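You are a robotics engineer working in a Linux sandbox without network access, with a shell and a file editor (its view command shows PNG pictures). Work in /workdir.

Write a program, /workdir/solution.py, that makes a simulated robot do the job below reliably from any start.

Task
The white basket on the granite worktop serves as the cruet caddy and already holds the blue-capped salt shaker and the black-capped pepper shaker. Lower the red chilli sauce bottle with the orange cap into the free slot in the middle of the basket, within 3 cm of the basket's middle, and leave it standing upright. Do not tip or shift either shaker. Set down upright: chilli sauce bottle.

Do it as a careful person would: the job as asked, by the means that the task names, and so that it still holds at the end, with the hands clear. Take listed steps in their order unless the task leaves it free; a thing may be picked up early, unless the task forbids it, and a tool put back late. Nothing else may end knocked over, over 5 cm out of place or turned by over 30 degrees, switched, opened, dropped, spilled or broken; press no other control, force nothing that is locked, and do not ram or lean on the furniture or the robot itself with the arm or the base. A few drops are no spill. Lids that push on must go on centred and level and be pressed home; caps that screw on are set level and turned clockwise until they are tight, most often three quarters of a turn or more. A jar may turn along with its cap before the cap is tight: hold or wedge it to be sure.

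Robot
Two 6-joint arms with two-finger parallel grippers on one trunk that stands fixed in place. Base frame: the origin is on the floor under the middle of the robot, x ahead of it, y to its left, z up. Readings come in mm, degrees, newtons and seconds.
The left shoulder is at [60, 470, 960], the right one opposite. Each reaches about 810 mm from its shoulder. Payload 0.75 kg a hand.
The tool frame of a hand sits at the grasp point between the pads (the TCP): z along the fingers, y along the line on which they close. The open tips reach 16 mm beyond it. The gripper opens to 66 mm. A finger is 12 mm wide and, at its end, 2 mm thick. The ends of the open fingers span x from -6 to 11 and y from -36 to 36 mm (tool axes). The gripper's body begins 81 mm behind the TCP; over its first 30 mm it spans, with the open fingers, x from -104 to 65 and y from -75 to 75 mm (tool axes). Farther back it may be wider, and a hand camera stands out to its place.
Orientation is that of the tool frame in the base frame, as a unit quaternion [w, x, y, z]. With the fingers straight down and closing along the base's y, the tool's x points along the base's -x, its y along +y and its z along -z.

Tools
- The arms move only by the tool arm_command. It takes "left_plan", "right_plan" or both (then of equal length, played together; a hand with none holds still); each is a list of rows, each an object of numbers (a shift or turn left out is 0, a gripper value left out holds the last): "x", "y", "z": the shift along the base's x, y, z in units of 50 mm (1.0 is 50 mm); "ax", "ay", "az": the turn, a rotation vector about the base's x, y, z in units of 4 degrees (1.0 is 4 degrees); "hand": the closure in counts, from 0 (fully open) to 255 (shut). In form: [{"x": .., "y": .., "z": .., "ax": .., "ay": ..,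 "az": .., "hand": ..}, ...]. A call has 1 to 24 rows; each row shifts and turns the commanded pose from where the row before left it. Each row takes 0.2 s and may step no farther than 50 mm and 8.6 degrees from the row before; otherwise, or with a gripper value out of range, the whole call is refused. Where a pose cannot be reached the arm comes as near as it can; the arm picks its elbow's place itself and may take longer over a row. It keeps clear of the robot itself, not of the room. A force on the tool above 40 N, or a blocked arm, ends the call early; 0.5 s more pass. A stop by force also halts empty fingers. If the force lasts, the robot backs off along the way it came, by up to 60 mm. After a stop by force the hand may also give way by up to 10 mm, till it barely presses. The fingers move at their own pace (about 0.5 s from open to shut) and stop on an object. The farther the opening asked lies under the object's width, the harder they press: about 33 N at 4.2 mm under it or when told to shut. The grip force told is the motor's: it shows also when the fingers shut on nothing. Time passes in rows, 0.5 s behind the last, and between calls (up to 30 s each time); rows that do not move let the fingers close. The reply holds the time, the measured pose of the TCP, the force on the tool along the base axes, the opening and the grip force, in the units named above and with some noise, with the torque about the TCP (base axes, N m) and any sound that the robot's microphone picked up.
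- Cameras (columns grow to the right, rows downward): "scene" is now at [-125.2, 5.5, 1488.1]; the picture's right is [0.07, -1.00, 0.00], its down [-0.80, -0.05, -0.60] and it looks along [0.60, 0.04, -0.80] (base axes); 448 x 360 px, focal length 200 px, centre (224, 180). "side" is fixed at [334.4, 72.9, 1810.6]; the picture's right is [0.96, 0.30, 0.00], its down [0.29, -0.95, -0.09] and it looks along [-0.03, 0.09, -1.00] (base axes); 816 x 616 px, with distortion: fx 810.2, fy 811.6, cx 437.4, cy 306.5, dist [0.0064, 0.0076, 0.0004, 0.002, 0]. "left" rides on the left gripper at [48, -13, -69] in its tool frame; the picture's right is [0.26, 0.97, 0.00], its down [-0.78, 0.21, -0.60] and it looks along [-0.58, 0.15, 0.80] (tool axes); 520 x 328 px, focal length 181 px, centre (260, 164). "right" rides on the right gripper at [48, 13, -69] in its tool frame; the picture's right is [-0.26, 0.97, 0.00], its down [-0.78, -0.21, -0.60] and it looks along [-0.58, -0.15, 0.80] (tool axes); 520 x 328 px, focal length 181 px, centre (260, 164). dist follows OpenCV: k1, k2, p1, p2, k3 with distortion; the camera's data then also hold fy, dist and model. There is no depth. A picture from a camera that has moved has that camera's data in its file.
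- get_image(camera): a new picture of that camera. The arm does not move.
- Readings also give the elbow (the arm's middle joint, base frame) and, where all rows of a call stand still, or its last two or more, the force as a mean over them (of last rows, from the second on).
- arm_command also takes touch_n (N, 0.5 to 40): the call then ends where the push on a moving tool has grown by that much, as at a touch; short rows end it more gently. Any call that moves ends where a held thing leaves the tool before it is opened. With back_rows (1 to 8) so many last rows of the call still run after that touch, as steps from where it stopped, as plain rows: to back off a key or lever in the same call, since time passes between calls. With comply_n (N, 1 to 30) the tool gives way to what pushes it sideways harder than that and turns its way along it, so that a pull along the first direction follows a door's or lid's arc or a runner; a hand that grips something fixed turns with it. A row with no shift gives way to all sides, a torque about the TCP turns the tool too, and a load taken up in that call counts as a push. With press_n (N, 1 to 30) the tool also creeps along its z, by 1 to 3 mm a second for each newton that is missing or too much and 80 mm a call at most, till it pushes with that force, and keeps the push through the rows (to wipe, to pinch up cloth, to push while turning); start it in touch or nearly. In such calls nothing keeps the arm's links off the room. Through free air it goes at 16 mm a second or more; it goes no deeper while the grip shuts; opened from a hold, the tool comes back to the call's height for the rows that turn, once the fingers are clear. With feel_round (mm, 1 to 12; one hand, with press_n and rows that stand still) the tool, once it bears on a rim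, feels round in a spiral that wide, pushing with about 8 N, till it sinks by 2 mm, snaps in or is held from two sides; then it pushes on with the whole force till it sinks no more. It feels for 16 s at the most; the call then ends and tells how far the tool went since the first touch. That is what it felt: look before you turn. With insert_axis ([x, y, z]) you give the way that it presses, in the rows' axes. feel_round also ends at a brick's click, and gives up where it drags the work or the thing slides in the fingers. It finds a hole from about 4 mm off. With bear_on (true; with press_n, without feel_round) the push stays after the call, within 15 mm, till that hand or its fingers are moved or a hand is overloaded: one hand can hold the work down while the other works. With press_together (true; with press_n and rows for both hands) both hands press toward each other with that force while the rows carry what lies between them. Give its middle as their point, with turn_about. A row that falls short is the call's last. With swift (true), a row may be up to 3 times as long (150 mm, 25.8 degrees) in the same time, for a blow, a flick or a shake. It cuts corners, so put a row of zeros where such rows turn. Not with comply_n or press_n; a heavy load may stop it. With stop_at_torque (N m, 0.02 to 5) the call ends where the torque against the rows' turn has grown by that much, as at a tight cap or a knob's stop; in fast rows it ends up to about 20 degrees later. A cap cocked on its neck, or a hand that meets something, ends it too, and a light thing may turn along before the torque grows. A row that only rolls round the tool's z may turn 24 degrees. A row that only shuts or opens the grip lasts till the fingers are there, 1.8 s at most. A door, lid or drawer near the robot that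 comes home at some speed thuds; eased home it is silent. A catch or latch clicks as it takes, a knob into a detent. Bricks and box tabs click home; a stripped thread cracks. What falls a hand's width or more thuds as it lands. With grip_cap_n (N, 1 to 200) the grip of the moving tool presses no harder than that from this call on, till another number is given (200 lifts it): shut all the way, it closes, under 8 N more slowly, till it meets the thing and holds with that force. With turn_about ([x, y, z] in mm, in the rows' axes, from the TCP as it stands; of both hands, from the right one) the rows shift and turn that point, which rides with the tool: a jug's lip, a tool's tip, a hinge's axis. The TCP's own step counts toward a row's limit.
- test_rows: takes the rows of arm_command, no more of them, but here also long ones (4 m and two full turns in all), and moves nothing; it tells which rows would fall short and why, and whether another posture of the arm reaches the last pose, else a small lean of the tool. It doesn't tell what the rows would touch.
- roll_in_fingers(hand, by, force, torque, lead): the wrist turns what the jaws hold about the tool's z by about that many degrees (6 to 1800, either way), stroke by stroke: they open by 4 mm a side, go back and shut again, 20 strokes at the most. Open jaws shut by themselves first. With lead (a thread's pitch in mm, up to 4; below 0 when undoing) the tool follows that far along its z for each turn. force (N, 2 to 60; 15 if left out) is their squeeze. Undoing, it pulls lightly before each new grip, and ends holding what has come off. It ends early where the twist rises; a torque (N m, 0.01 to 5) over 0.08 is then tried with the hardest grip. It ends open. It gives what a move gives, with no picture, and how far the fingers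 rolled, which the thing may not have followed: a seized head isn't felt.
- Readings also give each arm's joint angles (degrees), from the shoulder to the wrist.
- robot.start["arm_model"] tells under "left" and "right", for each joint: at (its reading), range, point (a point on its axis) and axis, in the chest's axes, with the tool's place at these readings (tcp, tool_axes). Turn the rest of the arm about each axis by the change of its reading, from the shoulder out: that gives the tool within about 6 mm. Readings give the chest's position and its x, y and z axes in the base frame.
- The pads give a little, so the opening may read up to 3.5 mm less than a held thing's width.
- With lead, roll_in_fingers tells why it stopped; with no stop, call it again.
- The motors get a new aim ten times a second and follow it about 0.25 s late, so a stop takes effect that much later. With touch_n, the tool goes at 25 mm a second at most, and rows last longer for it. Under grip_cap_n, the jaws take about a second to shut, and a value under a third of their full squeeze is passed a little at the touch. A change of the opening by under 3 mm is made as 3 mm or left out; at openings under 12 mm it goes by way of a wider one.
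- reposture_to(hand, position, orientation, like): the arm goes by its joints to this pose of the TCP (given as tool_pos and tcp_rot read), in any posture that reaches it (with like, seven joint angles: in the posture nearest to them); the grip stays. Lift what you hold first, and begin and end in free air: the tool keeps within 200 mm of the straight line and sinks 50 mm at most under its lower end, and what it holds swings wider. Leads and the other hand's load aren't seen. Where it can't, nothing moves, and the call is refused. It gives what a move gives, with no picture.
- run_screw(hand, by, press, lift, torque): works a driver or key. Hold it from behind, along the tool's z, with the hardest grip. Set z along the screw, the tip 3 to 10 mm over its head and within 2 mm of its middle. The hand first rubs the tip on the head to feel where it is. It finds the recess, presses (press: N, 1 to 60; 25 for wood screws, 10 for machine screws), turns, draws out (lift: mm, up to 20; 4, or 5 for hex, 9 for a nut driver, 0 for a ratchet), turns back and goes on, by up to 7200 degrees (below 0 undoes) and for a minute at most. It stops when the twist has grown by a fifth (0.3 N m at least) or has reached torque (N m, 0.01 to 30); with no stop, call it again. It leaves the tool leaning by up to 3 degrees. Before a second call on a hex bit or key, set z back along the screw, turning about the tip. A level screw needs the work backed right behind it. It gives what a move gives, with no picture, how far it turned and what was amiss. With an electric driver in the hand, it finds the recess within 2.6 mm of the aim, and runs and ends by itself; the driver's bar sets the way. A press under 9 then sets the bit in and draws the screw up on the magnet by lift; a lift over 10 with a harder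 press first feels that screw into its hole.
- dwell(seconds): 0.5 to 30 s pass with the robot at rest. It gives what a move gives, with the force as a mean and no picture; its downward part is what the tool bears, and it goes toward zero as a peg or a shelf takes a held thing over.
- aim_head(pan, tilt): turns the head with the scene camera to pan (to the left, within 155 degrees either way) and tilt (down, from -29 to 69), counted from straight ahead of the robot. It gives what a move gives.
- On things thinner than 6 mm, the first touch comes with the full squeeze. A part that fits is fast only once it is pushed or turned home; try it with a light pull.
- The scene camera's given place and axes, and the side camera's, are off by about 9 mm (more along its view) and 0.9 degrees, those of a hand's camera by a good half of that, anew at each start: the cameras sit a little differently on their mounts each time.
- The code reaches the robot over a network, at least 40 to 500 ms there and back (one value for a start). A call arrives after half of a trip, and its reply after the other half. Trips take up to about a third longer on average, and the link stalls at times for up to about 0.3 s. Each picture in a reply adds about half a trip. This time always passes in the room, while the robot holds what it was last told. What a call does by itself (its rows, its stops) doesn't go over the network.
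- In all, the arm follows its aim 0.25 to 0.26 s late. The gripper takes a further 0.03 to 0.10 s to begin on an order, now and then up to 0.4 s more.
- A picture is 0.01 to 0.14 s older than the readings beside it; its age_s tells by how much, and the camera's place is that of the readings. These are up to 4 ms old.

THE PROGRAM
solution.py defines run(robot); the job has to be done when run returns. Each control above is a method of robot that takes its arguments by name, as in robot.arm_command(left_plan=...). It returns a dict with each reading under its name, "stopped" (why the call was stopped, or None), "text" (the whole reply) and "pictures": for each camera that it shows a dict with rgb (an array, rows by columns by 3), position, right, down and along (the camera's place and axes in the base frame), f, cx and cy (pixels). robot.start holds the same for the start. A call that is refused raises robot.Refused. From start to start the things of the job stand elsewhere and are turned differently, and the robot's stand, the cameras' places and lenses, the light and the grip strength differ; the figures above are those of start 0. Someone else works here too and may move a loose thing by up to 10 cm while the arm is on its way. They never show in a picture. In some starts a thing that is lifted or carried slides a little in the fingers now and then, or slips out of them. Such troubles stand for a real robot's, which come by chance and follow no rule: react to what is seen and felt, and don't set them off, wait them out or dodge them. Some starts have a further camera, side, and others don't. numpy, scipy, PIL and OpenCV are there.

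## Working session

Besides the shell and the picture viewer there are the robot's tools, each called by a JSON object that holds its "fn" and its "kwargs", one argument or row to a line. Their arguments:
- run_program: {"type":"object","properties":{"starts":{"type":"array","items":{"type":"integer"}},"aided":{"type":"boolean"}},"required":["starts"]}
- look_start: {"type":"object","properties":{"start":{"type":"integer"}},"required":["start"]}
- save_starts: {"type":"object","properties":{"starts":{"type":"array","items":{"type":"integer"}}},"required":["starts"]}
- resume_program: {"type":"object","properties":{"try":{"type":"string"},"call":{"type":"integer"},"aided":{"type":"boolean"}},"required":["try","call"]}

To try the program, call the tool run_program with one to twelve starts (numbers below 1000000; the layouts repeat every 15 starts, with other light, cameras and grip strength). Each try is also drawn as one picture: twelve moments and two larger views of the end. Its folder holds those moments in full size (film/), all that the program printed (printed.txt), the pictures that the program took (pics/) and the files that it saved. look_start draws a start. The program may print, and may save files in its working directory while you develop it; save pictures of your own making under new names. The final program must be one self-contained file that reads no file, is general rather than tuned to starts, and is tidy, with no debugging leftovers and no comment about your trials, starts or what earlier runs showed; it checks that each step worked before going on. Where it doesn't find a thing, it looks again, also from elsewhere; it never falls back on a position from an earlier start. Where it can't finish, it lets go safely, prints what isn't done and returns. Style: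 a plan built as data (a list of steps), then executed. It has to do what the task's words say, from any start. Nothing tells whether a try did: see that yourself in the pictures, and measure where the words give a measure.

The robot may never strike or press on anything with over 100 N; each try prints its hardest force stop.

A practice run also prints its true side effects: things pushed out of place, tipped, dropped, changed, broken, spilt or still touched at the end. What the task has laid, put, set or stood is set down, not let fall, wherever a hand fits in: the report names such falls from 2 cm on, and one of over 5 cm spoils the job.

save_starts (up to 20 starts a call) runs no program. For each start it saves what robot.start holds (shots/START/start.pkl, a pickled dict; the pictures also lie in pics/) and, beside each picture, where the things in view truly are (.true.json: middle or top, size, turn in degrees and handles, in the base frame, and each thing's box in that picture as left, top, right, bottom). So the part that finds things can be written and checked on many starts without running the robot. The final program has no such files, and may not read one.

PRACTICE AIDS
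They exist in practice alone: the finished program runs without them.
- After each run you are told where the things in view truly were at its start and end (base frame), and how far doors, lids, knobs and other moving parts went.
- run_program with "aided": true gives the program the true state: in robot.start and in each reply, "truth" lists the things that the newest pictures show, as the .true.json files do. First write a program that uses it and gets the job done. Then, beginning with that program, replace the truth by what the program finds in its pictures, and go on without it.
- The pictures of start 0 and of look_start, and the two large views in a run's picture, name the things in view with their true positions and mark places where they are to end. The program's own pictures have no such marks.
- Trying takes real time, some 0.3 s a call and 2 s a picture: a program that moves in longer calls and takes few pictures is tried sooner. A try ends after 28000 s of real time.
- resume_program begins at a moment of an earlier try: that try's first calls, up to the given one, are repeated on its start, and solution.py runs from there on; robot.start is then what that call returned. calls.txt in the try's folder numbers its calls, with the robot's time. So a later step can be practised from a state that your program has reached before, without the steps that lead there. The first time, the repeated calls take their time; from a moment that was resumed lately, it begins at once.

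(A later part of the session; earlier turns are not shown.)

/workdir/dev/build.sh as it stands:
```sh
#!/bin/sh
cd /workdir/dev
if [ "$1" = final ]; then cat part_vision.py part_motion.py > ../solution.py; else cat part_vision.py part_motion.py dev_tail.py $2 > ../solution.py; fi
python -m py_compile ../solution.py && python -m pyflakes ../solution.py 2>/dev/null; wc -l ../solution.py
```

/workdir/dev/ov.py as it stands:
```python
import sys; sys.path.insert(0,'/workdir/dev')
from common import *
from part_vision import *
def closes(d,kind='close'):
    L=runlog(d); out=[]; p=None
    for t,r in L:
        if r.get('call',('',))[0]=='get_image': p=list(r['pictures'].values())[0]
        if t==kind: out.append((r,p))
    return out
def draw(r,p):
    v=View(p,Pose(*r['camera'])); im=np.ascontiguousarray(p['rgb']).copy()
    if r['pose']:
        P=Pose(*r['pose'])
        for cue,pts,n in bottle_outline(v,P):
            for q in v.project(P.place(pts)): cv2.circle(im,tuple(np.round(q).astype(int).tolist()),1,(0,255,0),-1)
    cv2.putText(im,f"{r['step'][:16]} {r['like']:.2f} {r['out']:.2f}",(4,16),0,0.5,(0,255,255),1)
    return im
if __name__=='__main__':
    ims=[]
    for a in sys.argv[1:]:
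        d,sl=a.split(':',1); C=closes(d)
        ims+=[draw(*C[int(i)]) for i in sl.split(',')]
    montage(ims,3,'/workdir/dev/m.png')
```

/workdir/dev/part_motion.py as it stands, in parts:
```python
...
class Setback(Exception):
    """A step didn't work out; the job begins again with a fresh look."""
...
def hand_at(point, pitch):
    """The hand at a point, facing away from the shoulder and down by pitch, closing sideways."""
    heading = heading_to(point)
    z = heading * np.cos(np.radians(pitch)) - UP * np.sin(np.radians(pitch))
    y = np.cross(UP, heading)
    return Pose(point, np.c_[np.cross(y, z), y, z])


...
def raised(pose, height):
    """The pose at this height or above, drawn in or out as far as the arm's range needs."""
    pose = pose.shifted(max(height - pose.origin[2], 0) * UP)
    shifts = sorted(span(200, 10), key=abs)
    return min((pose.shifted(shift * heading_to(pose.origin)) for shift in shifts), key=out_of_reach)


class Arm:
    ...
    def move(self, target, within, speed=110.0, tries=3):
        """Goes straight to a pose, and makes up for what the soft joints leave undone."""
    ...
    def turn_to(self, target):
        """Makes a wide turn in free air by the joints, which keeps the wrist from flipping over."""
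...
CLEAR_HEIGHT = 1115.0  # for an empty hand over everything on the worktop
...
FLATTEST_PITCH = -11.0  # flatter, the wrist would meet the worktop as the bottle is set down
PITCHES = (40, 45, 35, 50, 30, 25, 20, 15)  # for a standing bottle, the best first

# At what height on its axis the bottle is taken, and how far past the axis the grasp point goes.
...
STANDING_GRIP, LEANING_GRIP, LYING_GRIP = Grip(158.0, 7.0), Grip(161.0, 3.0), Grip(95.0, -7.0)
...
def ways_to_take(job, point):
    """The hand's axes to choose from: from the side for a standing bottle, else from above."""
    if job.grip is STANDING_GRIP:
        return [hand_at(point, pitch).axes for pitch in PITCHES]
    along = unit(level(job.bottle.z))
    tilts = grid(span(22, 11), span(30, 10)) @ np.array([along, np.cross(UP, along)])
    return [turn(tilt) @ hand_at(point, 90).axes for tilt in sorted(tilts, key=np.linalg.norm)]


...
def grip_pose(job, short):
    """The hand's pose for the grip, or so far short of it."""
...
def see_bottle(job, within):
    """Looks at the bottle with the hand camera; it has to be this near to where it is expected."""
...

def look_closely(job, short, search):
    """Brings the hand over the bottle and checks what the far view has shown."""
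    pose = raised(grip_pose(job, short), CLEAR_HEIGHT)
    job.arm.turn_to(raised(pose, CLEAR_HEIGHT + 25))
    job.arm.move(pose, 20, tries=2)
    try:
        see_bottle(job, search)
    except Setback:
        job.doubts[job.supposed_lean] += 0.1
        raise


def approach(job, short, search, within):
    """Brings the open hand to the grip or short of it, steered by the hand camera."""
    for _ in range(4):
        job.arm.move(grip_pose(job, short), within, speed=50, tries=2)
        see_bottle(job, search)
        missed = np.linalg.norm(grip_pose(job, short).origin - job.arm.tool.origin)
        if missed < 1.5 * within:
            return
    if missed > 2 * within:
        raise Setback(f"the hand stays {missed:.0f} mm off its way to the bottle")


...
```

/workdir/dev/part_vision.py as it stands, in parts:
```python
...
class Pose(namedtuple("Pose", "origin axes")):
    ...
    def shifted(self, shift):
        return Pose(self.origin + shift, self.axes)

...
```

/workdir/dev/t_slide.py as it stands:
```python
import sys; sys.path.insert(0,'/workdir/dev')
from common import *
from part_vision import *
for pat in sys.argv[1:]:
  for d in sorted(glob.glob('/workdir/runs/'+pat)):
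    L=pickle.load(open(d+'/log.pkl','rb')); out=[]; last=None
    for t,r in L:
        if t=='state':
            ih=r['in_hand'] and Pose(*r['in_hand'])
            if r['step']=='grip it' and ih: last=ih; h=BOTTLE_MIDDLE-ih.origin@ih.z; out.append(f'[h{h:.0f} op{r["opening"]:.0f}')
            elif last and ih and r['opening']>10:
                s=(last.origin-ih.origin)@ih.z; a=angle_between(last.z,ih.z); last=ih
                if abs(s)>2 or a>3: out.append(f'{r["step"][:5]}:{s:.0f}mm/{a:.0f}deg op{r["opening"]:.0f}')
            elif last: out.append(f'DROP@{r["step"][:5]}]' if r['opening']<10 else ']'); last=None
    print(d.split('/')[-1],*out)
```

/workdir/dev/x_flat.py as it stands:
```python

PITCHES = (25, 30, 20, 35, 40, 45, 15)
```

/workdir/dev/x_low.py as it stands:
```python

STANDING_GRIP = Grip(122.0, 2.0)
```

{"fn": "run_program", "kwargs": {
  "starts": [104,105,107,119,123,133,0,121]
}}

```text
start 104: the program ran to its end; ended at 64 s after 39 calls; force stops 0; side effects: none; picture: runs/014_start104/film.png
truly, at the start (base frame, mm): chilli sauce bottle middle [336.0, 210.0, 964.0], turned -83.0 degrees; white basket top [528.0, 145.0, 884.0], turned -90.0 degrees; salt shaker middle [528.0, 220.0, 932.0], turned -90.0 degrees; pepper shaker middle [528.0, 70.0, 932.0], turned -90.0 degrees; lid middle [336.0, 210.0, 1043.0], turned -83.0 degrees; pepper flip cap middle [526.0, 70.0, 982.0], turned to -0.0 degrees (shut 0.0, open 125.0); salt flip cap middle [526.0, 220.0, 982.0], turned to -0.0 degrees (shut 0.0, open 125.0); white basket middle [528.0, 145.0, 925.0], turned -90.0 degrees
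truly, at the end (base frame, mm): chilli sauce bottle middle [526.0, 148.0, 968.0], turned -75.0 degrees; white basket top [528.0, 145.0, 884.0], turned -90.0 degrees; salt shaker middle [528.0, 220.0, 932.0], turned -90.0 degrees; pepper shaker middle [528.0, 70.0, 932.0], turned -90.0 degrees; yellow plate middle [480.0, -470.0, 895.0], turned -90.0 degrees; salt flip cap middle [526.0, 220.0, 982.0], turned to -0.0 degrees (shut 0.0, open 125.0); lemon reamer middle [480.0, -665.0, 915.0], turned -90.0 degrees; lid middle [526.0, 148.0, 1047.0], turned -75.0 degrees; tap spout middle [668.0, -289.0, 968.0], turned to 0.0 degrees (shut -25.0, open 20.0); steel scourer middle [375.0, -735.0, 896.0], turned -90.0 degrees; tap lever middle [740.0, -380.0, 997.0], turned to -0.0 degrees (shut 0.0, open 28.0); white basket middle [528.0, 145.0, 925.0], turned -90.0 degrees
truly, parts that move: pepper flip cap turns from 0 (shut) to 125 (open) degrees: -0 at the start, -0 to -0 on the way, -0 at the end; salt flip cap turns from 0 (shut) to 125 (open) degrees: -0 at the start, -0 to -0 on the way, -0 at the end; tap spout turns from -25 (shut) to 20 (open) degrees: 0 at the start, 0 to 0 on the way, 0 at the end; tap lever turns from 0 (shut) to 28 (open) degrees: -0 at the start, -0 to -0 on the way, -0 at the end
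The bottle stands upright between the shakers, 3 mm from the basket's middle.

start 105: the program ran to its end; ended at 62 s after 46 calls; force stops 0; side effects: none; picture: runs/014_start105/film.png
truly, at the start (base frame, mm): chilli sauce bottle middle [303.0, 102.0, 964.0], turned 86.0 degrees; white basket top [546.0, 195.0, 884.0], turned -90.0 degrees; salt shaker middle [546.0, 270.0, 932.0], turned -90.0 degrees; pepper shaker middle [546.0, 120.0, 932.0], turned -90.0 degrees; yellow plate middle [480.0, -420.0, 895.0], turned -90.0 degrees; lemon reamer middle [480.0, -615.0, 915.0], turned -90.0 degrees; steel scourer middle [375.0, -685.0, 896.0], turned -90.0 degrees; lid middle [303.0, 102.0, 1043.0], turned 86.0 degrees; salt flip cap middle [544.0, 270.0, 982.0], turned to -0.0 degrees (shut 0.0, open 125.0); yellow cup middle [420.0, -795.0, 905.0], turned -90.0 degrees; plate stand middle [720.0, -520.0, 948.0], turned -90.0 degrees; patterned plate middle [754.0, -520.0, 1003.0], turned -90.0 degrees; tap spout middle [668.0, -239.0, 968.0], turned to 0.0 degrees (shut -25.0, open 20.0); pepper flip cap middle [544.0, 120.0, 982.0], turned to -0.0 degrees (shut 0.0, open 125.0); tap lever middle [740.0, -330.0, 997.0], turned to -0.0 degrees (shut 0.0, open 28.0); white basket middle [546.0, 195.0, 925.0], turned -90.0 degrees
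truly, at the end (base frame, mm): chilli sauce bottle middle [542.0, 194.0, 968.0], turned 113.0 degrees; white basket top [546.0, 195.0, 884.0], turned -90.0 degrees; salt shaker middle [546.0, 270.0, 932.0], turned -90.0 degrees; pepper shaker middle [546.0, 120.0, 932.0], turned -90.0 degrees; yellow plate middle [480.0, -420.0, 895.0], turned -90.0 degrees; lemon reamer middle [480.0, -615.0, 915.0], turned -90.0 degrees; steel scourer middle [375.0, -685.0, 896.0], turned -90.0 degrees; salt flip cap middle [544.0, 270.0, 982.0], turned to -0.0 degrees (shut 0.0, open 125.0); lid middle [542.0, 194.0, 1047.0], turned 113.0 degrees; yellow cup middle [420.0, -795.0, 905.0], turned -90.0 degrees; plate stand middle [720.0, -520.0, 948.0], turned -90.0 degrees; patterned plate middle [754.0, -520.0, 1003.0], turned -90.0 degrees; tap spout middle [668.0, -239.0, 968.0], turned to 0.0 degrees (shut -25.0, open 20.0); tap lever middle [740.0, -330.0, 997.0], turned to -0.0 degrees (shut 0.0, open 28.0); white basket middle [546.0, 195.0, 925.0], turned -90.0 degrees; pepper flip cap middle [544.0, 120.0, 982.0], turned to -0.0 degrees (shut 0.0, open 125.0)
truly, parts that move: salt flip cap turns from 0 (shut) to 125 (open) degrees: -0 at the start, -0 to -0 on the way, -0 at the end; tap spout turns from -25 (shut) to 20 (open) degrees: 0 at the start, 0 to 0 on the way, 0 at the end; pepper flip cap turns from 0 (shut) to 125 (open) degrees: -0 at the start, -0 to -0 on the way, -0 at the end; tap lever turns from 0 (shut) to 28 (open) degrees: -0 at the start, -0 to -0 on the way, -0 at the end
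The bottle stands upright between the shakers, 10 mm from the basket's middle.

start 107: the program ran to its end; ended at 54 s after 42 calls; force stops 0; side effects: none; picture: runs/014_start107/film.png
truly, at the start (base frame, mm): chilli sauce bottle middle [292.0, 188.0, 964.0], turned -12.0 degrees; white basket top [462.0, 195.0, 884.0], turned -90.0 degrees; salt shaker middle [462.0, 270.0, 932.0], turned -90.0 degrees; pepper shaker middle [462.0, 120.0, 932.0], turned -90.0 degrees; yellow plate middle [480.0, -420.0, 895.0], turned -90.0 degrees; lemon reamer middle [480.0, -615.0, 915.0], turned -90.0 degrees; steel scourer middle [375.0, -685.0, 896.0], turned -90.0 degrees; lid middle [292.0, 188.0, 1043.0], turned -12.0 degrees; salt flip cap middle [460.0, 270.0, 982.0], turned to -0.0 degrees (shut 0.0, open 125.0); white basket middle [462.0, 195.0, 925.0], turned -90.0 degrees; yellow cup middle [420.0, -795.0, 905.0], turned -90.0 degrees; plate stand middle [720.0, -520.0, 948.0], turned -90.0 degrees; patterned plate middle [754.0, -520.0, 1003.0], turned -90.0 degrees; tap spout middle [668.0, -239.0, 968.0], turned to 0.0 degrees (shut -25.0, open 20.0); tap lever middle [740.0, -330.0, 997.0], turned to -0.0 degrees (shut 0.0, open 28.0); pepper flip cap middle [460.0, 120.0, 982.0], turned to -0.0 degrees (shut 0.0, open 125.0)
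truly, at the end (base frame, mm): chilli sauce bottle middle [461.0, 195.0, 968.0], turned 4.0 degrees; white basket top [462.0, 195.0, 884.0], turned -90.0 degrees; salt shaker middle [462.0, 270.0, 932.0], turned -90.0 degrees; pepper shaker middle [462.0, 120.0, 932.0], turned -90.0 degrees; yellow plate middle [480.0, -420.0, 895.0], turned -90.0 degrees; lemon reamer middle [480.0, -615.0, 915.0], turned -90.0 degrees; steel scourer middle [375.0, -685.0, 896.0], turned -90.0 degrees; salt flip cap middle [460.0, 270.0, 982.0], turned to -0.0 degrees (shut 0.0, open 125.0); lid middle [461.0, 195.0, 1047.0], turned 4.0 degrees; yellow cup middle [420.0, -795.0, 905.0], turned -90.0 degrees; plate stand middle [720.0, -520.0, 948.0], turned -90.0 degrees; patterned plate middle [754.0, -520.0, 1003.0], turned -90.0 degrees; tap spout middle [668.0, -239.0, 968.0], turned to 0.0 degrees (shut -25.0, open 20.0); tap lever middle [740.0, -330.0, 997.0], turned to -0.0 degrees (shut 0.0, open 28.0); white basket middle [462.0, 195.0, 925.0], turned -90.0 degrees; pepper flip cap middle [460.0, 120.0, 982.0], turned to -0.0 degrees (shut 0.0, open 125.0)
truly, parts that move: salt flip cap turns from 0 (shut) to 125 (open) degrees: -0 at the start, -0 to -0 on the way, -0 at the end; tap spout turns from -25 (shut) to 20 (open) degrees: 0 at the start, 0 to 0 on the way, 0 at the end; tap lever turns from 0 (shut) to 28 (open) degrees: -0 at the start, -0 to -0 on the way, -0 at the end; pepper flip cap turns from 0 (shut) to 125 (open) degrees: -0 at the start, -0 to -0 on the way, -0 at the end
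The bottle stands upright between the shakers, 3 mm from the basket's middle.

start 119: the program ran to its end; ended at 51 s after 37 calls; force stops 0; side effects: none; picture: runs/014_start119/film.png
truly, at the start (base frame, mm): chilli sauce bottle middle [336.0, 210.0, 964.0], turned -83.0 degrees; white basket top [528.0, 145.0, 884.0], turned -90.0 degrees; salt shaker middle [528.0, 220.0, 932.0], turned -90.0 degrees; pepper shaker middle [528.0, 70.0, 932.0], turned -90.0 degrees; lid middle [336.0, 210.0, 1043.0], turned -83.0 degrees; yellow plate middle [480.0, -470.0, 895.0], turned -90.0 degrees; lemon reamer middle [480.0, -665.0, 915.0], turned -90.0 degrees; salt flip cap middle [526.0, 220.0, 982.0], turned to -0.0 degrees (shut 0.0, open 125.0); steel scourer middle [375.0, -735.0, 896.0], turned -90.0 degrees; tap spout middle [668.0, -289.0, 968.0], turned to 0.0 degrees (shut -25.0, open 20.0); tap lever middle [740.0, -380.0, 997.0], turned to -0.0 degrees (shut 0.0, open 28.0); pepper flip cap middle [526.0, 70.0, 982.0], turned to -0.0 degrees (shut 0.0, open 125.0); white basket middle [528.0, 145.0, 925.0], turned -90.0 degrees; plate stand middle [720.0, -570.0, 948.0], turned -90.0 degrees; patterned plate middle [754.0, -570.0, 1003.0], turned -90.0 degrees; yellow cup middle [420.0, -845.0, 905.0], turned -90.0 degrees
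truly, at the end (base frame, mm): chilli sauce bottle middle [532.0, 147.0, 968.0], turned -74.0 degrees; white basket top [528.0, 145.0, 884.0], turned -90.0 degrees; salt shaker middle [528.0, 220.0, 932.0], turned -90.0 degrees; pepper shaker middle [528.0, 70.0, 932.0], turned -90.0 degrees; yellow plate middle [480.0, -470.0, 895.0], turned -90.0 degrees; lemon reamer middle [480.0, -665.0, 915.0], turned -90.0 degrees; steel scourer middle [375.0, -735.0, 896.0], turned -90.0 degrees; tap spout middle [668.0, -289.0, 968.0], turned to 0.0 degrees (shut -25.0, open 20.0); salt flip cap middle [526.0, 220.0, 982.0], turned to -0.0 degrees (shut 0.0, open 125.0); tap lever middle [740.0, -380.0, 997.0], turned to -0.0 degrees (shut 0.0, open 28.0); plate stand middle [720.0, -570.0, 948.0], turned -90.0 degrees; lid middle [532.0, 147.0, 1047.0], turned -74.0 degrees; patterned plate middle [754.0, -570.0, 1003.0], turned -90.0 degrees; yellow cup middle [420.0, -845.0, 905.0], turned -90.0 degrees; white basket middle [528.0, 145.0, 925.0], turned -90.0 degrees; pepper flip cap middle [526.0, 70.0, 982.0], turned to -0.0 degrees (shut 0.0, open 125.0)
truly, parts that move: salt flip cap turns from 0 (shut) to 125 (open) degrees: -0 at the start, -0 to -0 on the way, -0 at the end; tap spout turns from -25 (shut) to 20 (open) degrees: 0 at the start, 0 to 0 on the way, 0 at the end; tap lever turns from 0 (shut) to 28 (open) degrees: -0 at the start, -0 to -0 on the way, -0 at the end; pepper flip cap turns from 0 (shut) to 125 (open) degrees: -0 at the start, -0 to -0 on the way, -0 at the end
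The bottle stands upright between the shakers, 4 mm from the basket's middle.

start 123: the program ran to its end; ended at 85 s after 51 calls; force stops 0; side effects: none; picture: runs/014_start123/film.png
truly, at the start (base frame, mm): chilli sauce bottle middle [324.0, 211.0, 964.0], turned 78.0 degrees; white basket top [526.0, 145.0, 884.0], turned -90.0 degrees; salt shaker middle [526.0, 220.0, 932.0], turned -90.0 degrees; pepper shaker middle [526.0, 70.0, 932.0], turned -90.0 degrees; lid middle [324.0, 211.0, 1043.0], turned 78.0 degrees; salt flip cap middle [524.0, 220.0, 982.0], turned to -0.0 degrees (shut 0.0, open 125.0); pepper flip cap middle [524.0, 70.0, 982.0], turned to -0.0 degrees (shut 0.0, open 125.0); white basket middle [526.0, 145.0, 925.0], turned -90.0 degrees
truly, at the end (base frame, mm): chilli sauce bottle middle [524.0, 142.0, 968.0], turned 87.0 degrees; white basket top [526.0, 145.0, 884.0], turned -90.0 degrees; salt shaker middle [526.0, 220.0, 932.0], turned -90.0 degrees; pepper shaker middle [526.0, 70.0, 932.0], turned -90.0 degrees; yellow plate middle [480.0, -470.0, 895.0], turned -90.0 degrees; salt flip cap middle [524.0, 220.0, 982.0], turned to -0.0 degrees (shut 0.0, open 125.0); lemon reamer middle [480.0, -665.0, 915.0], turned -90.0 degrees; lid middle [524.0, 142.0, 1047.0], turned 87.0 degrees; tap spout middle [668.0, -289.0, 968.0], turned to 0.0 degrees (shut -25.0, open 20.0); steel scourer middle [375.0, -735.0, 896.0], turned -90.0 degrees; tap lever middle [740.0, -380.0, 997.0], turned to -0.0 degrees (shut 0.0, open 28.0); white basket middle [526.0, 145.0, 925.0], turned -90.0 degrees; pepper flip cap middle [524.0, 70.0, 982.0], turned to -0.0 degrees (shut 0.0, open 125.0)
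truly, parts that move: salt flip cap turns from 0 (shut) to 125 (open) degrees: -0 at the start, -0 to -0 on the way, -0 at the end; pepper flip cap turns from 0 (shut) to 125 (open) degrees: -0 at the start, -0 to -0 on the way, -0 at the end; tap spout turns from -25 (shut) to 20 (open) degrees: 0 at the start, 0 to 0 on the way, 0 at the end; tap lever turns from 0 (shut) to 28 (open) degrees: -0 at the start, -0 to -0 on the way, -0 at the end
The bottle stands upright between the shakers, 4 mm from the basket's middle.

start 133: the program ran to its end; ended at 57 s after 46 calls; force stops 0; side effects: none; picture: runs/014_start133/film.png
truly, at the start (base frame, mm): chilli sauce bottle middle [385.0, 124.0, 964.0], turned 151.0 degrees; white basket top [496.0, 195.0, 884.0], turned -90.0 degrees; salt shaker middle [496.0, 270.0, 932.0], turned -90.0 degrees; pepper shaker middle [496.0, 120.0, 932.0], turned -90.0 degrees; lid middle [385.0, 124.0, 1043.0], turned 151.0 degrees; salt flip cap middle [494.0, 270.0, 982.0], turned to -0.0 degrees (shut 0.0, open 125.0); pepper flip cap middle [494.0, 120.0, 982.0], turned to -0.0 degrees (shut 0.0, open 125.0); white basket middle [496.0, 195.0, 925.0], turned -90.0 degrees; tap spout middle [668.0, -239.0, 968.0], turned to 0.0 degrees (shut -25.0, open 20.0)
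truly, at the end (base frame, mm): chilli sauce bottle middle [495.0, 193.0, 968.0], turned 165.0 degrees; white basket top [496.0, 195.0, 884.0], turned -90.0 degrees; salt shaker middle [496.0, 270.0, 932.0], turned -90.0 degrees; pepper shaker middle [496.0, 120.0, 932.0], turned -90.0 degrees; yellow plate middle [480.0, -420.0, 895.0], turned -90.0 degrees; salt flip cap middle [494.0, 270.0, 982.0], turned to -0.0 degrees (shut 0.0, open 125.0); lid middle [495.0, 193.0, 1047.0], turned 165.0 degrees; lemon reamer middle [480.0, -615.0, 915.0], turned -90.0 degrees; steel scourer middle [375.0, -685.0, 896.0], turned -90.0 degrees; white basket middle [496.0, 195.0, 925.0], turned -90.0 degrees; pepper flip cap middle [494.0, 120.0, 982.0], turned to -0.0 degrees (shut 0.0, open 125.0); tap spout middle [668.0, -239.0, 968.0], turned to 0.0 degrees (shut -25.0, open 20.0); tap lever middle [740.0, -330.0, 997.0], turned to -0.0 degrees (shut 0.0, open 28.0)
truly, parts that move: salt flip cap turns from 0 (shut) to 125 (open) degrees: -0 at the start, -0 to -0 on the way, -0 at the end; pepper flip cap turns from 0 (shut) to 125 (open) degrees: -0 at the start, -0 to -0 on the way, -0 at the end; tap spout turns from -25 (shut) to 20 (open) degrees: 0 at the start, 0 to 0 on the way, 0 at the end; tap lever turns from 0 (shut) to 28 (open) degrees: -0 at the start, -0 to -0 on the way, -0 at the end
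The bottle stands upright between the shakers, 3 mm from the basket's middle.

start 0: the program ran to its end; ended at 64 s after 49 calls; force stops 0; side effects: none; picture: runs/014_start0/film.png
truly, at the start (base frame, mm): chilli sauce bottle middle [303.0, 102.0, 964.0], turned 86.0 degrees; white basket top [546.0, 195.0, 884.0], turned -90.0 degrees; salt shaker middle [546.0, 270.0, 932.0], turned -90.0 degrees; pepper shaker middle [546.0, 120.0, 932.0], turned -90.0 degrees; lid middle [303.0, 102.0, 1043.0], turned 86.0 degrees; salt flip cap middle [544.0, 270.0, 982.0], turned to -0.0 degrees (shut 0.0, open 125.0); pepper flip cap middle [544.0, 120.0, 982.0], turned to -0.0 degrees (shut 0.0, open 125.0); white basket middle [546.0, 195.0, 925.0], turned -90.0 degrees
truly, at the end (base frame, mm): chilli sauce bottle middle [542.0, 192.0, 968.0], turned 113.0 degrees; white basket top [546.0, 195.0, 884.0], turned -90.0 degrees; salt shaker middle [546.0, 270.0, 932.0], turned -90.0 degrees; pepper shaker middle [546.0, 120.0, 932.0], turned -90.0 degrees; yellow plate middle [480.0, -420.0, 895.0], turned -90.0 degrees; lemon reamer middle [480.0, -615.0, 915.0], turned -90.0 degrees; salt flip cap middle [544.0, 270.0, 982.0], turned to -0.0 degrees (shut 0.0, open 125.0); steel scourer middle [375.0, -685.0, 896.0], turned -90.0 degrees; lid middle [542.0, 192.0, 1047.0], turned 113.0 degrees; tap spout middle [668.0, -239.0, 968.0], turned to 0.0 degrees (shut -25.0, open 20.0); white basket middle [546.0, 195.0, 925.0], turned -90.0 degrees; pepper flip cap middle [544.0, 120.0, 982.0], turned to -0.0 degrees (shut 0.0, open 125.0); tap lever middle [740.0, -330.0, 997.0], turned to -0.0 degrees (shut 0.0, open 28.0); yellow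 cup middle [420.0, -795.0, 905.0], turned -90.0 degrees; patterned plate middle [753.0, -520.0, 1003.0], turned -90.0 degrees; plate stand middle [720.0, -520.0, 948.0], turned -90.0 degrees
truly, parts that move: salt flip cap turns from 0 (shut) to 125 (open) degrees: -0 at the start, -0 to -0 on the way, -0 at the end; pepper flip cap turns from 0 (shut) to 125 (open) degrees: -0 at the start, -0 to -0 on the way, -0 at the end; tap spout turns from -25 (shut) to 20 (open) degrees: 0 at the start, 0 to 0 on the way, 0 at the end; tap lever turns from 0 (shut) to 28 (open) degrees: -0 at the start, -0 to -0 on the way, -0 at the end
The bottle stands upright between the shakers, 11 mm from the basket's middle.

start 121: the program ran to its end; ended at 82 s after 63 calls; force stops 0; side effects: none; picture: runs/014_start121/film.png
truly, at the start (base frame, mm): chilli sauce bottle middle [392.0, 198.0, 964.0], turned 59.0 degrees; white basket top [563.0, 145.0, 884.0], turned -90.0 degrees; salt shaker middle [563.0, 220.0, 932.0], turned -90.0 degrees; pepper shaker middle [563.0, 70.0, 932.0], turned -90.0 degrees; lid middle [392.0, 198.0, 1043.0], turned 59.0 degrees; yellow plate middle [530.0, -470.0, 895.0], turned -90.0 degrees; lemon reamer middle [530.0, -665.0, 915.0], turned -90.0 degrees; steel scourer middle [425.0, -735.0, 896.0], turned -90.0 degrees; salt flip cap middle [561.0, 220.0, 982.0], turned to -0.0 degrees (shut 0.0, open 125.0); pepper flip cap middle [561.0, 70.0, 982.0], turned to -0.0 degrees (shut 0.0, open 125.0); white basket middle [563.0, 145.0, 925.0], turned -90.0 degrees; tap spout middle [718.0, -289.0, 968.0], turned to 0.0 degrees (shut -25.0, open 20.0); yellow cup middle [470.0, -845.0, 905.0], turned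 -90.0 degrees; tap lever middle [790.0, -380.0, 997.0], turned to -0.0 degrees (shut 0.0, open 28.0); plate stand middle [770.0, -570.0, 948.0], turned -90.0 degrees; patterned plate middle [804.0, -570.0, 1003.0], turned -90.0 degrees
truly, at the end (base frame, mm): chilli sauce bottle middle [392.0, 198.0, 964.0], turned 59.0 degrees; white basket top [563.0, 145.0, 884.0], turned -90.0 degrees; salt shaker middle [563.0, 220.0, 932.0], turned -90.0 degrees; pepper shaker middle [563.0, 70.0, 932.0], turned -90.0 degrees; yellow plate middle [530.0, -470.0, 895.0], turned -90.0 degrees; lid middle [392.0, 198.0, 1043.0], turned 59.0 degrees; lemon reamer middle [530.0, -665.0, 915.0], turned -90.0 degrees; steel scourer middle [425.0, -735.0, 896.0], turned -90.0 degrees; salt flip cap middle [561.0, 220.0, 982.0], turned to -0.0 degrees (shut 0.0, open 125.0); tap spout middle [718.0, -289.0, 968.0], turned to 0.0 degrees (shut -25.0, open 20.0); yellow cup middle [470.0, -845.0, 905.0], turned -90.0 degrees; tap lever middle [790.0, -380.0, 997.0], turned to -0.0 degrees (shut 0.0, open 28.0); plate stand middle [770.0, -570.0, 948.0], turned -90.0 degrees; patterned plate middle [804.0, -570.0, 1003.0], turned -90.0 degrees; white basket middle [563.0, 145.0, 925.0], turned -90.0 degrees
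truly, parts that move: salt flip cap turns from 0 (shut) to 125 (open) degrees: -0 at the start, -0 to -0 on the way, -0 at the end; pepper flip cap turns from 0 (shut) to 125 (open) degrees: -0 at the start, -0 to -0 on the way, -0 at the end; tap spout turns from -25 (shut) to 20 (open) degrees: 0 at the start, 0 to 0 on the way, 0 at the end; tap lever turns from 0 (shut) to 28 (open) degrees: -0 at the start, -0 to -0 on the way, -0 at the end
Couldn't look at the bottle closely: the bottle isn't where it was.
Couldn't look at the bottle closely: the bottle isn't where it was.
Couldn't look at the bottle closely: the bottle isn't where it was.
Couldn't look at the bottle closely: the bottle isn't where it was.
Couldn't look at the bottle closely: the bottle isn't where it was.
Couldn't look at the bottle closely: the bottle has moved.
Couldn't look at the bottle closely: the bottle has moved.
Couldn't look at the bottle closely: the bottle isn't where it was.
Couldn't look at the bottle closely: the bottle has moved.
Couldn't look at the bottle closely: the bottle isn't where it was.
Not done: the bottle isn't known to stand upright in the middle of the basket.
```

```bash
cd /workdir/dev; python t_slide.py '014*'; python show2.py 014_start121 | cut -c1-160 | head -14; python show2.py 014_start105 | cut -c1-160; python ov.py 014_start121:0,1,5 014_start105:0,3,4
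```

```text
014_start0 [h157 op26 ]
014_start104 [h156 op26 ]
014_start105 [h157 op26 ]
014_start107 [h154 op26 ]
014_start119 [h156 op26 ]
014_start121
014_start123 [h153 op26 ]
014_start133 [h156 op26 ]
===== 014_start121
clear the view ok  t   3 op 66 foot None lean None q567 [1, 65, -1]
find the bottl ok  t   4 op 66 foot [383, 204, 880] lean 0 q567 [1, 65, -1] r1.70 r1.42 r1.42 r1.29
   grip 158.0 pitch [0.7, -0.58, -0.42] roll 0 basket [555, 152]
look at the bo BAD t   7 op 66 foot [383, 204, 880] lean 0 q567 [1, 20, -1] c1.41
clear the view ok  t  10 op 66 foot [383, 204, 880] lean 0 q567 [0, 64, 0]
find the bottl ok  t  11 op 66 foot [383, 204, 880] lean 0 q567 [0, 64, 0] r1.69 r1.42 r1.41 r1.30
   grip 158.0 pitch [0.7, -0.58, -0.42] roll 0 basket [555, 152]
look at the bo BAD t  14 op 66 foot [383, 204, 880] lean 0 q567 [1, 21, -1] c1.42
clear the view ok  t  17 op 66 foot [383, 204, 880] lean 0 q567 [-1, 64, 1]
find the bottl ok  t  18 op 66 foot [383, 204, 880] lean 0 q567 [-1, 64, 1] r1.69 r1.43 r1.42 r1.34
   grip 158.0 pitch [0.7, -0.58, -0.42] roll 0 basket [555, 152]
look at the bo BAD t  22 op 66 foot [383, 204, 880] lean 0 q567 [0, 21, 0] c1.41
clear the view ok  t  24 op 66 foot [383, 204, 880] lean 0 q567 [1, 64, -1]
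===== 014_start105
clear the view ok  t   3 op 66 foot None lean None q567 [0, 65, 0]
find the bottl ok  t   4 op 66 foot [310, 105, 880] lean 0 q567 [0, 65, 0] r1.75 r1.70 r1.54 r1.27
   grip 158.0 pitch [0.51, -0.75, -0.42] roll 0 basket [569, 213]
look at the bo ok  t   8 op 66 foot [303, 103, 880] lean 0 q567 [0, 18, 0] c1.68
come close to  ok  t  11 op 66 foot [306, 100, 880] lean 0 q567 [-2, 1, 2] c1.73
put the finger ok  t  15 op 66 foot [306, 100, 880] lean 0 q567 [-2, 0, 2] c1.57
grip it        ok  t  17 op 26 foot [309, 98, 880] lean 2 q567 [-2, 0, 3] inh [3, 1, -7] c1.45
lift it        ok  t  22 op 26 foot [307, 100, 1011] lean 2 q567 [1, 30, 0] inh [3, 1, -7] c1.43
carry it over  ok  t  30 op 26 foot [567, 211, 1012] lean 1 q567 [-2, 30, 2] inh [3, 0, -7] c1.62
line it up wit ok  t  36 op 26 foot [545, 197, 1010] lean 0 q567 [1, 30, 0] inh [3, 0, -8] l1.43 c1.56 l1.42
lower it betwe ok  t  41 op 26 foot [542, 198, 943] lean 2 q567 [-2, 16, 3] inh [4, 0, -8] c1.51 l1.40
set it down    ok  t  50 op 26 foot [547, 194, 883] lean 1 q567 [-3, 6, 4] inh [3, 0, -7] c1.59 c1.58 c1.56 c1.54
let go         ok  t  53 op 66 foot [547, 194, 883] lean 1 q567 [-3, 6, 4]
withdraw the h ok  t  55 op 66 foot [547, 194, 883] lean 1 q567 [-4, 11, 4]
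check that it  ok  t  55 op 66 foot [547, 194, 883] lean 1 q567 [-4, 11, 4] c1.71
take the hand  ok  t  60 op 66 foot [547, 194, 883] lean 1 q567 [1, 68, 0]
check that it  ok  t  61 op 66 foot [547, 194, 883] lean 1 q567 [1, 68, 0] r1.48 r1.48
```

View /workdir/dev/m.png

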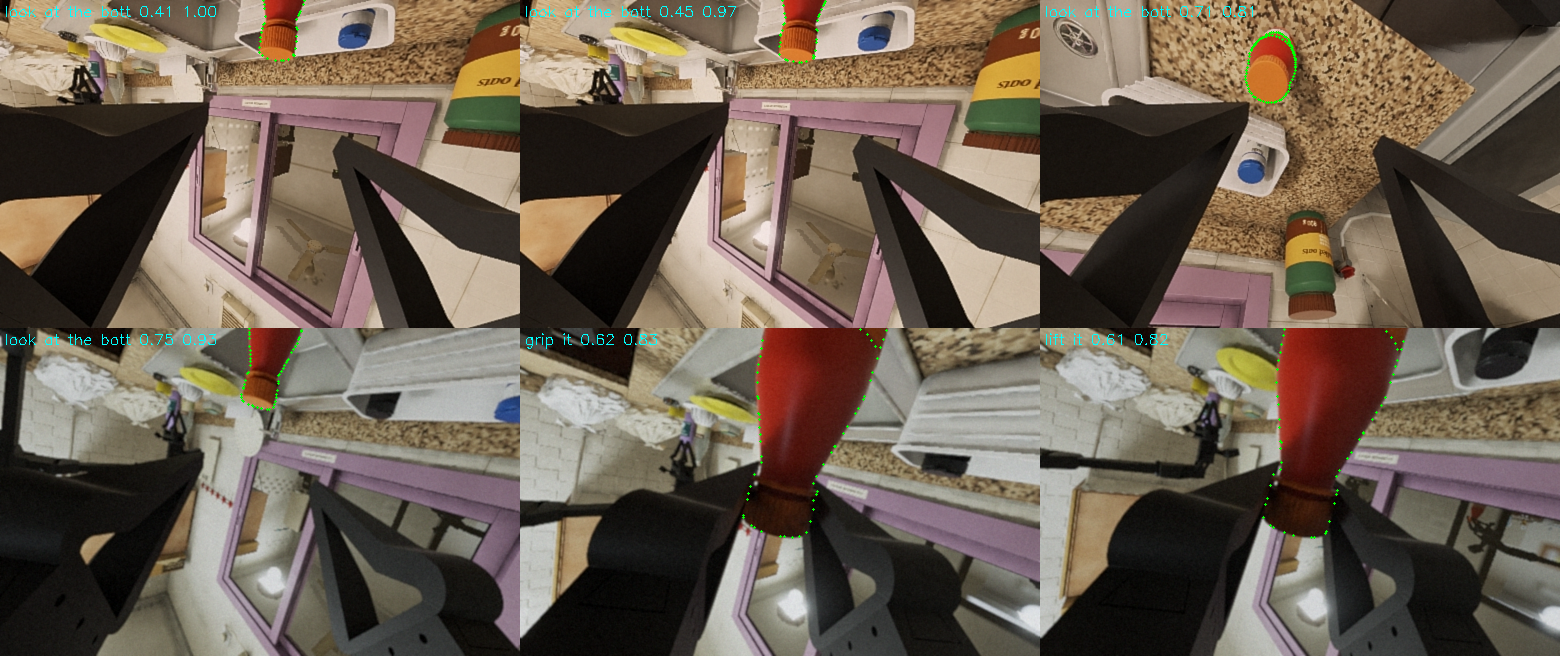

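```bash
cd /workdir/dev; python - <<'E'
s=open('part_motion.py').read()
old=s[s.index('def look_closely(job, short, search):'):s.index('def approach(job, short, search, within):')]
new='''def look_closely(job, short, search):
    """Brings the hand over the bottle and checks what the far view has shown."""
    poses = [grip_pose(job, 0)]
    if job.grip is STANDING_GRIP:
        poses = [hand_at(poses[0].origin, pitch) for pitch in LOOKING_PITCHES]
    for pose in poses:
        pose = raised(pose.shifted(-short * pose.z), CLEAR_HEIGHT)
        job.arm.turn_to(raised(pose, CLEAR_HEIGHT + 25))
        job.arm.move(pose, 20, tries=2)
        with suppress(Setback):
            return see_bottle(job, search)
    job.doubts[job.supposed_lean] += 0.1
    raise Setback("the bottle isn't as the far view has shown it")


'''
s=s.replace(old,new)
s=s.replace('''PITCHES = (40, 45, 35, 50, 30, 25, 20, 15)  # for a standing bottle, the best first
''','''GRIP_PITCHES = (40, 45, 35, 50, 30, 25, 20, 15)  # for a standing bottle, the best first
LOOKING_PITCHES = (50, 68)  # steep enough for the hand camera to see the whole bottle
''')
s=s.replace("for pitch in PITCHES]","for pitch in GRIP_PITCHES]")
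open('part_motion.py','w').write(s)
E
rm x_flat.py x_low.py; grep -n PITCHES part_motion.py; ./build.sh dev
```

```text
186:GRIP_PITCHES = (40, 45, 35, 50, 30, 25, 20, 15)  # for a standing bottle, the best first
187:LOOKING_PITCHES = (50, 68)  # steep enough for the hand camera to see the whole bottle
302:        return [hand_at(point, pitch).axes for pitch in GRIP_PITCHES]
358:        poses = [hand_at(poses[0].origin, pitch) for pitch in LOOKING_PITCHES]
1107 ../solution.py
```

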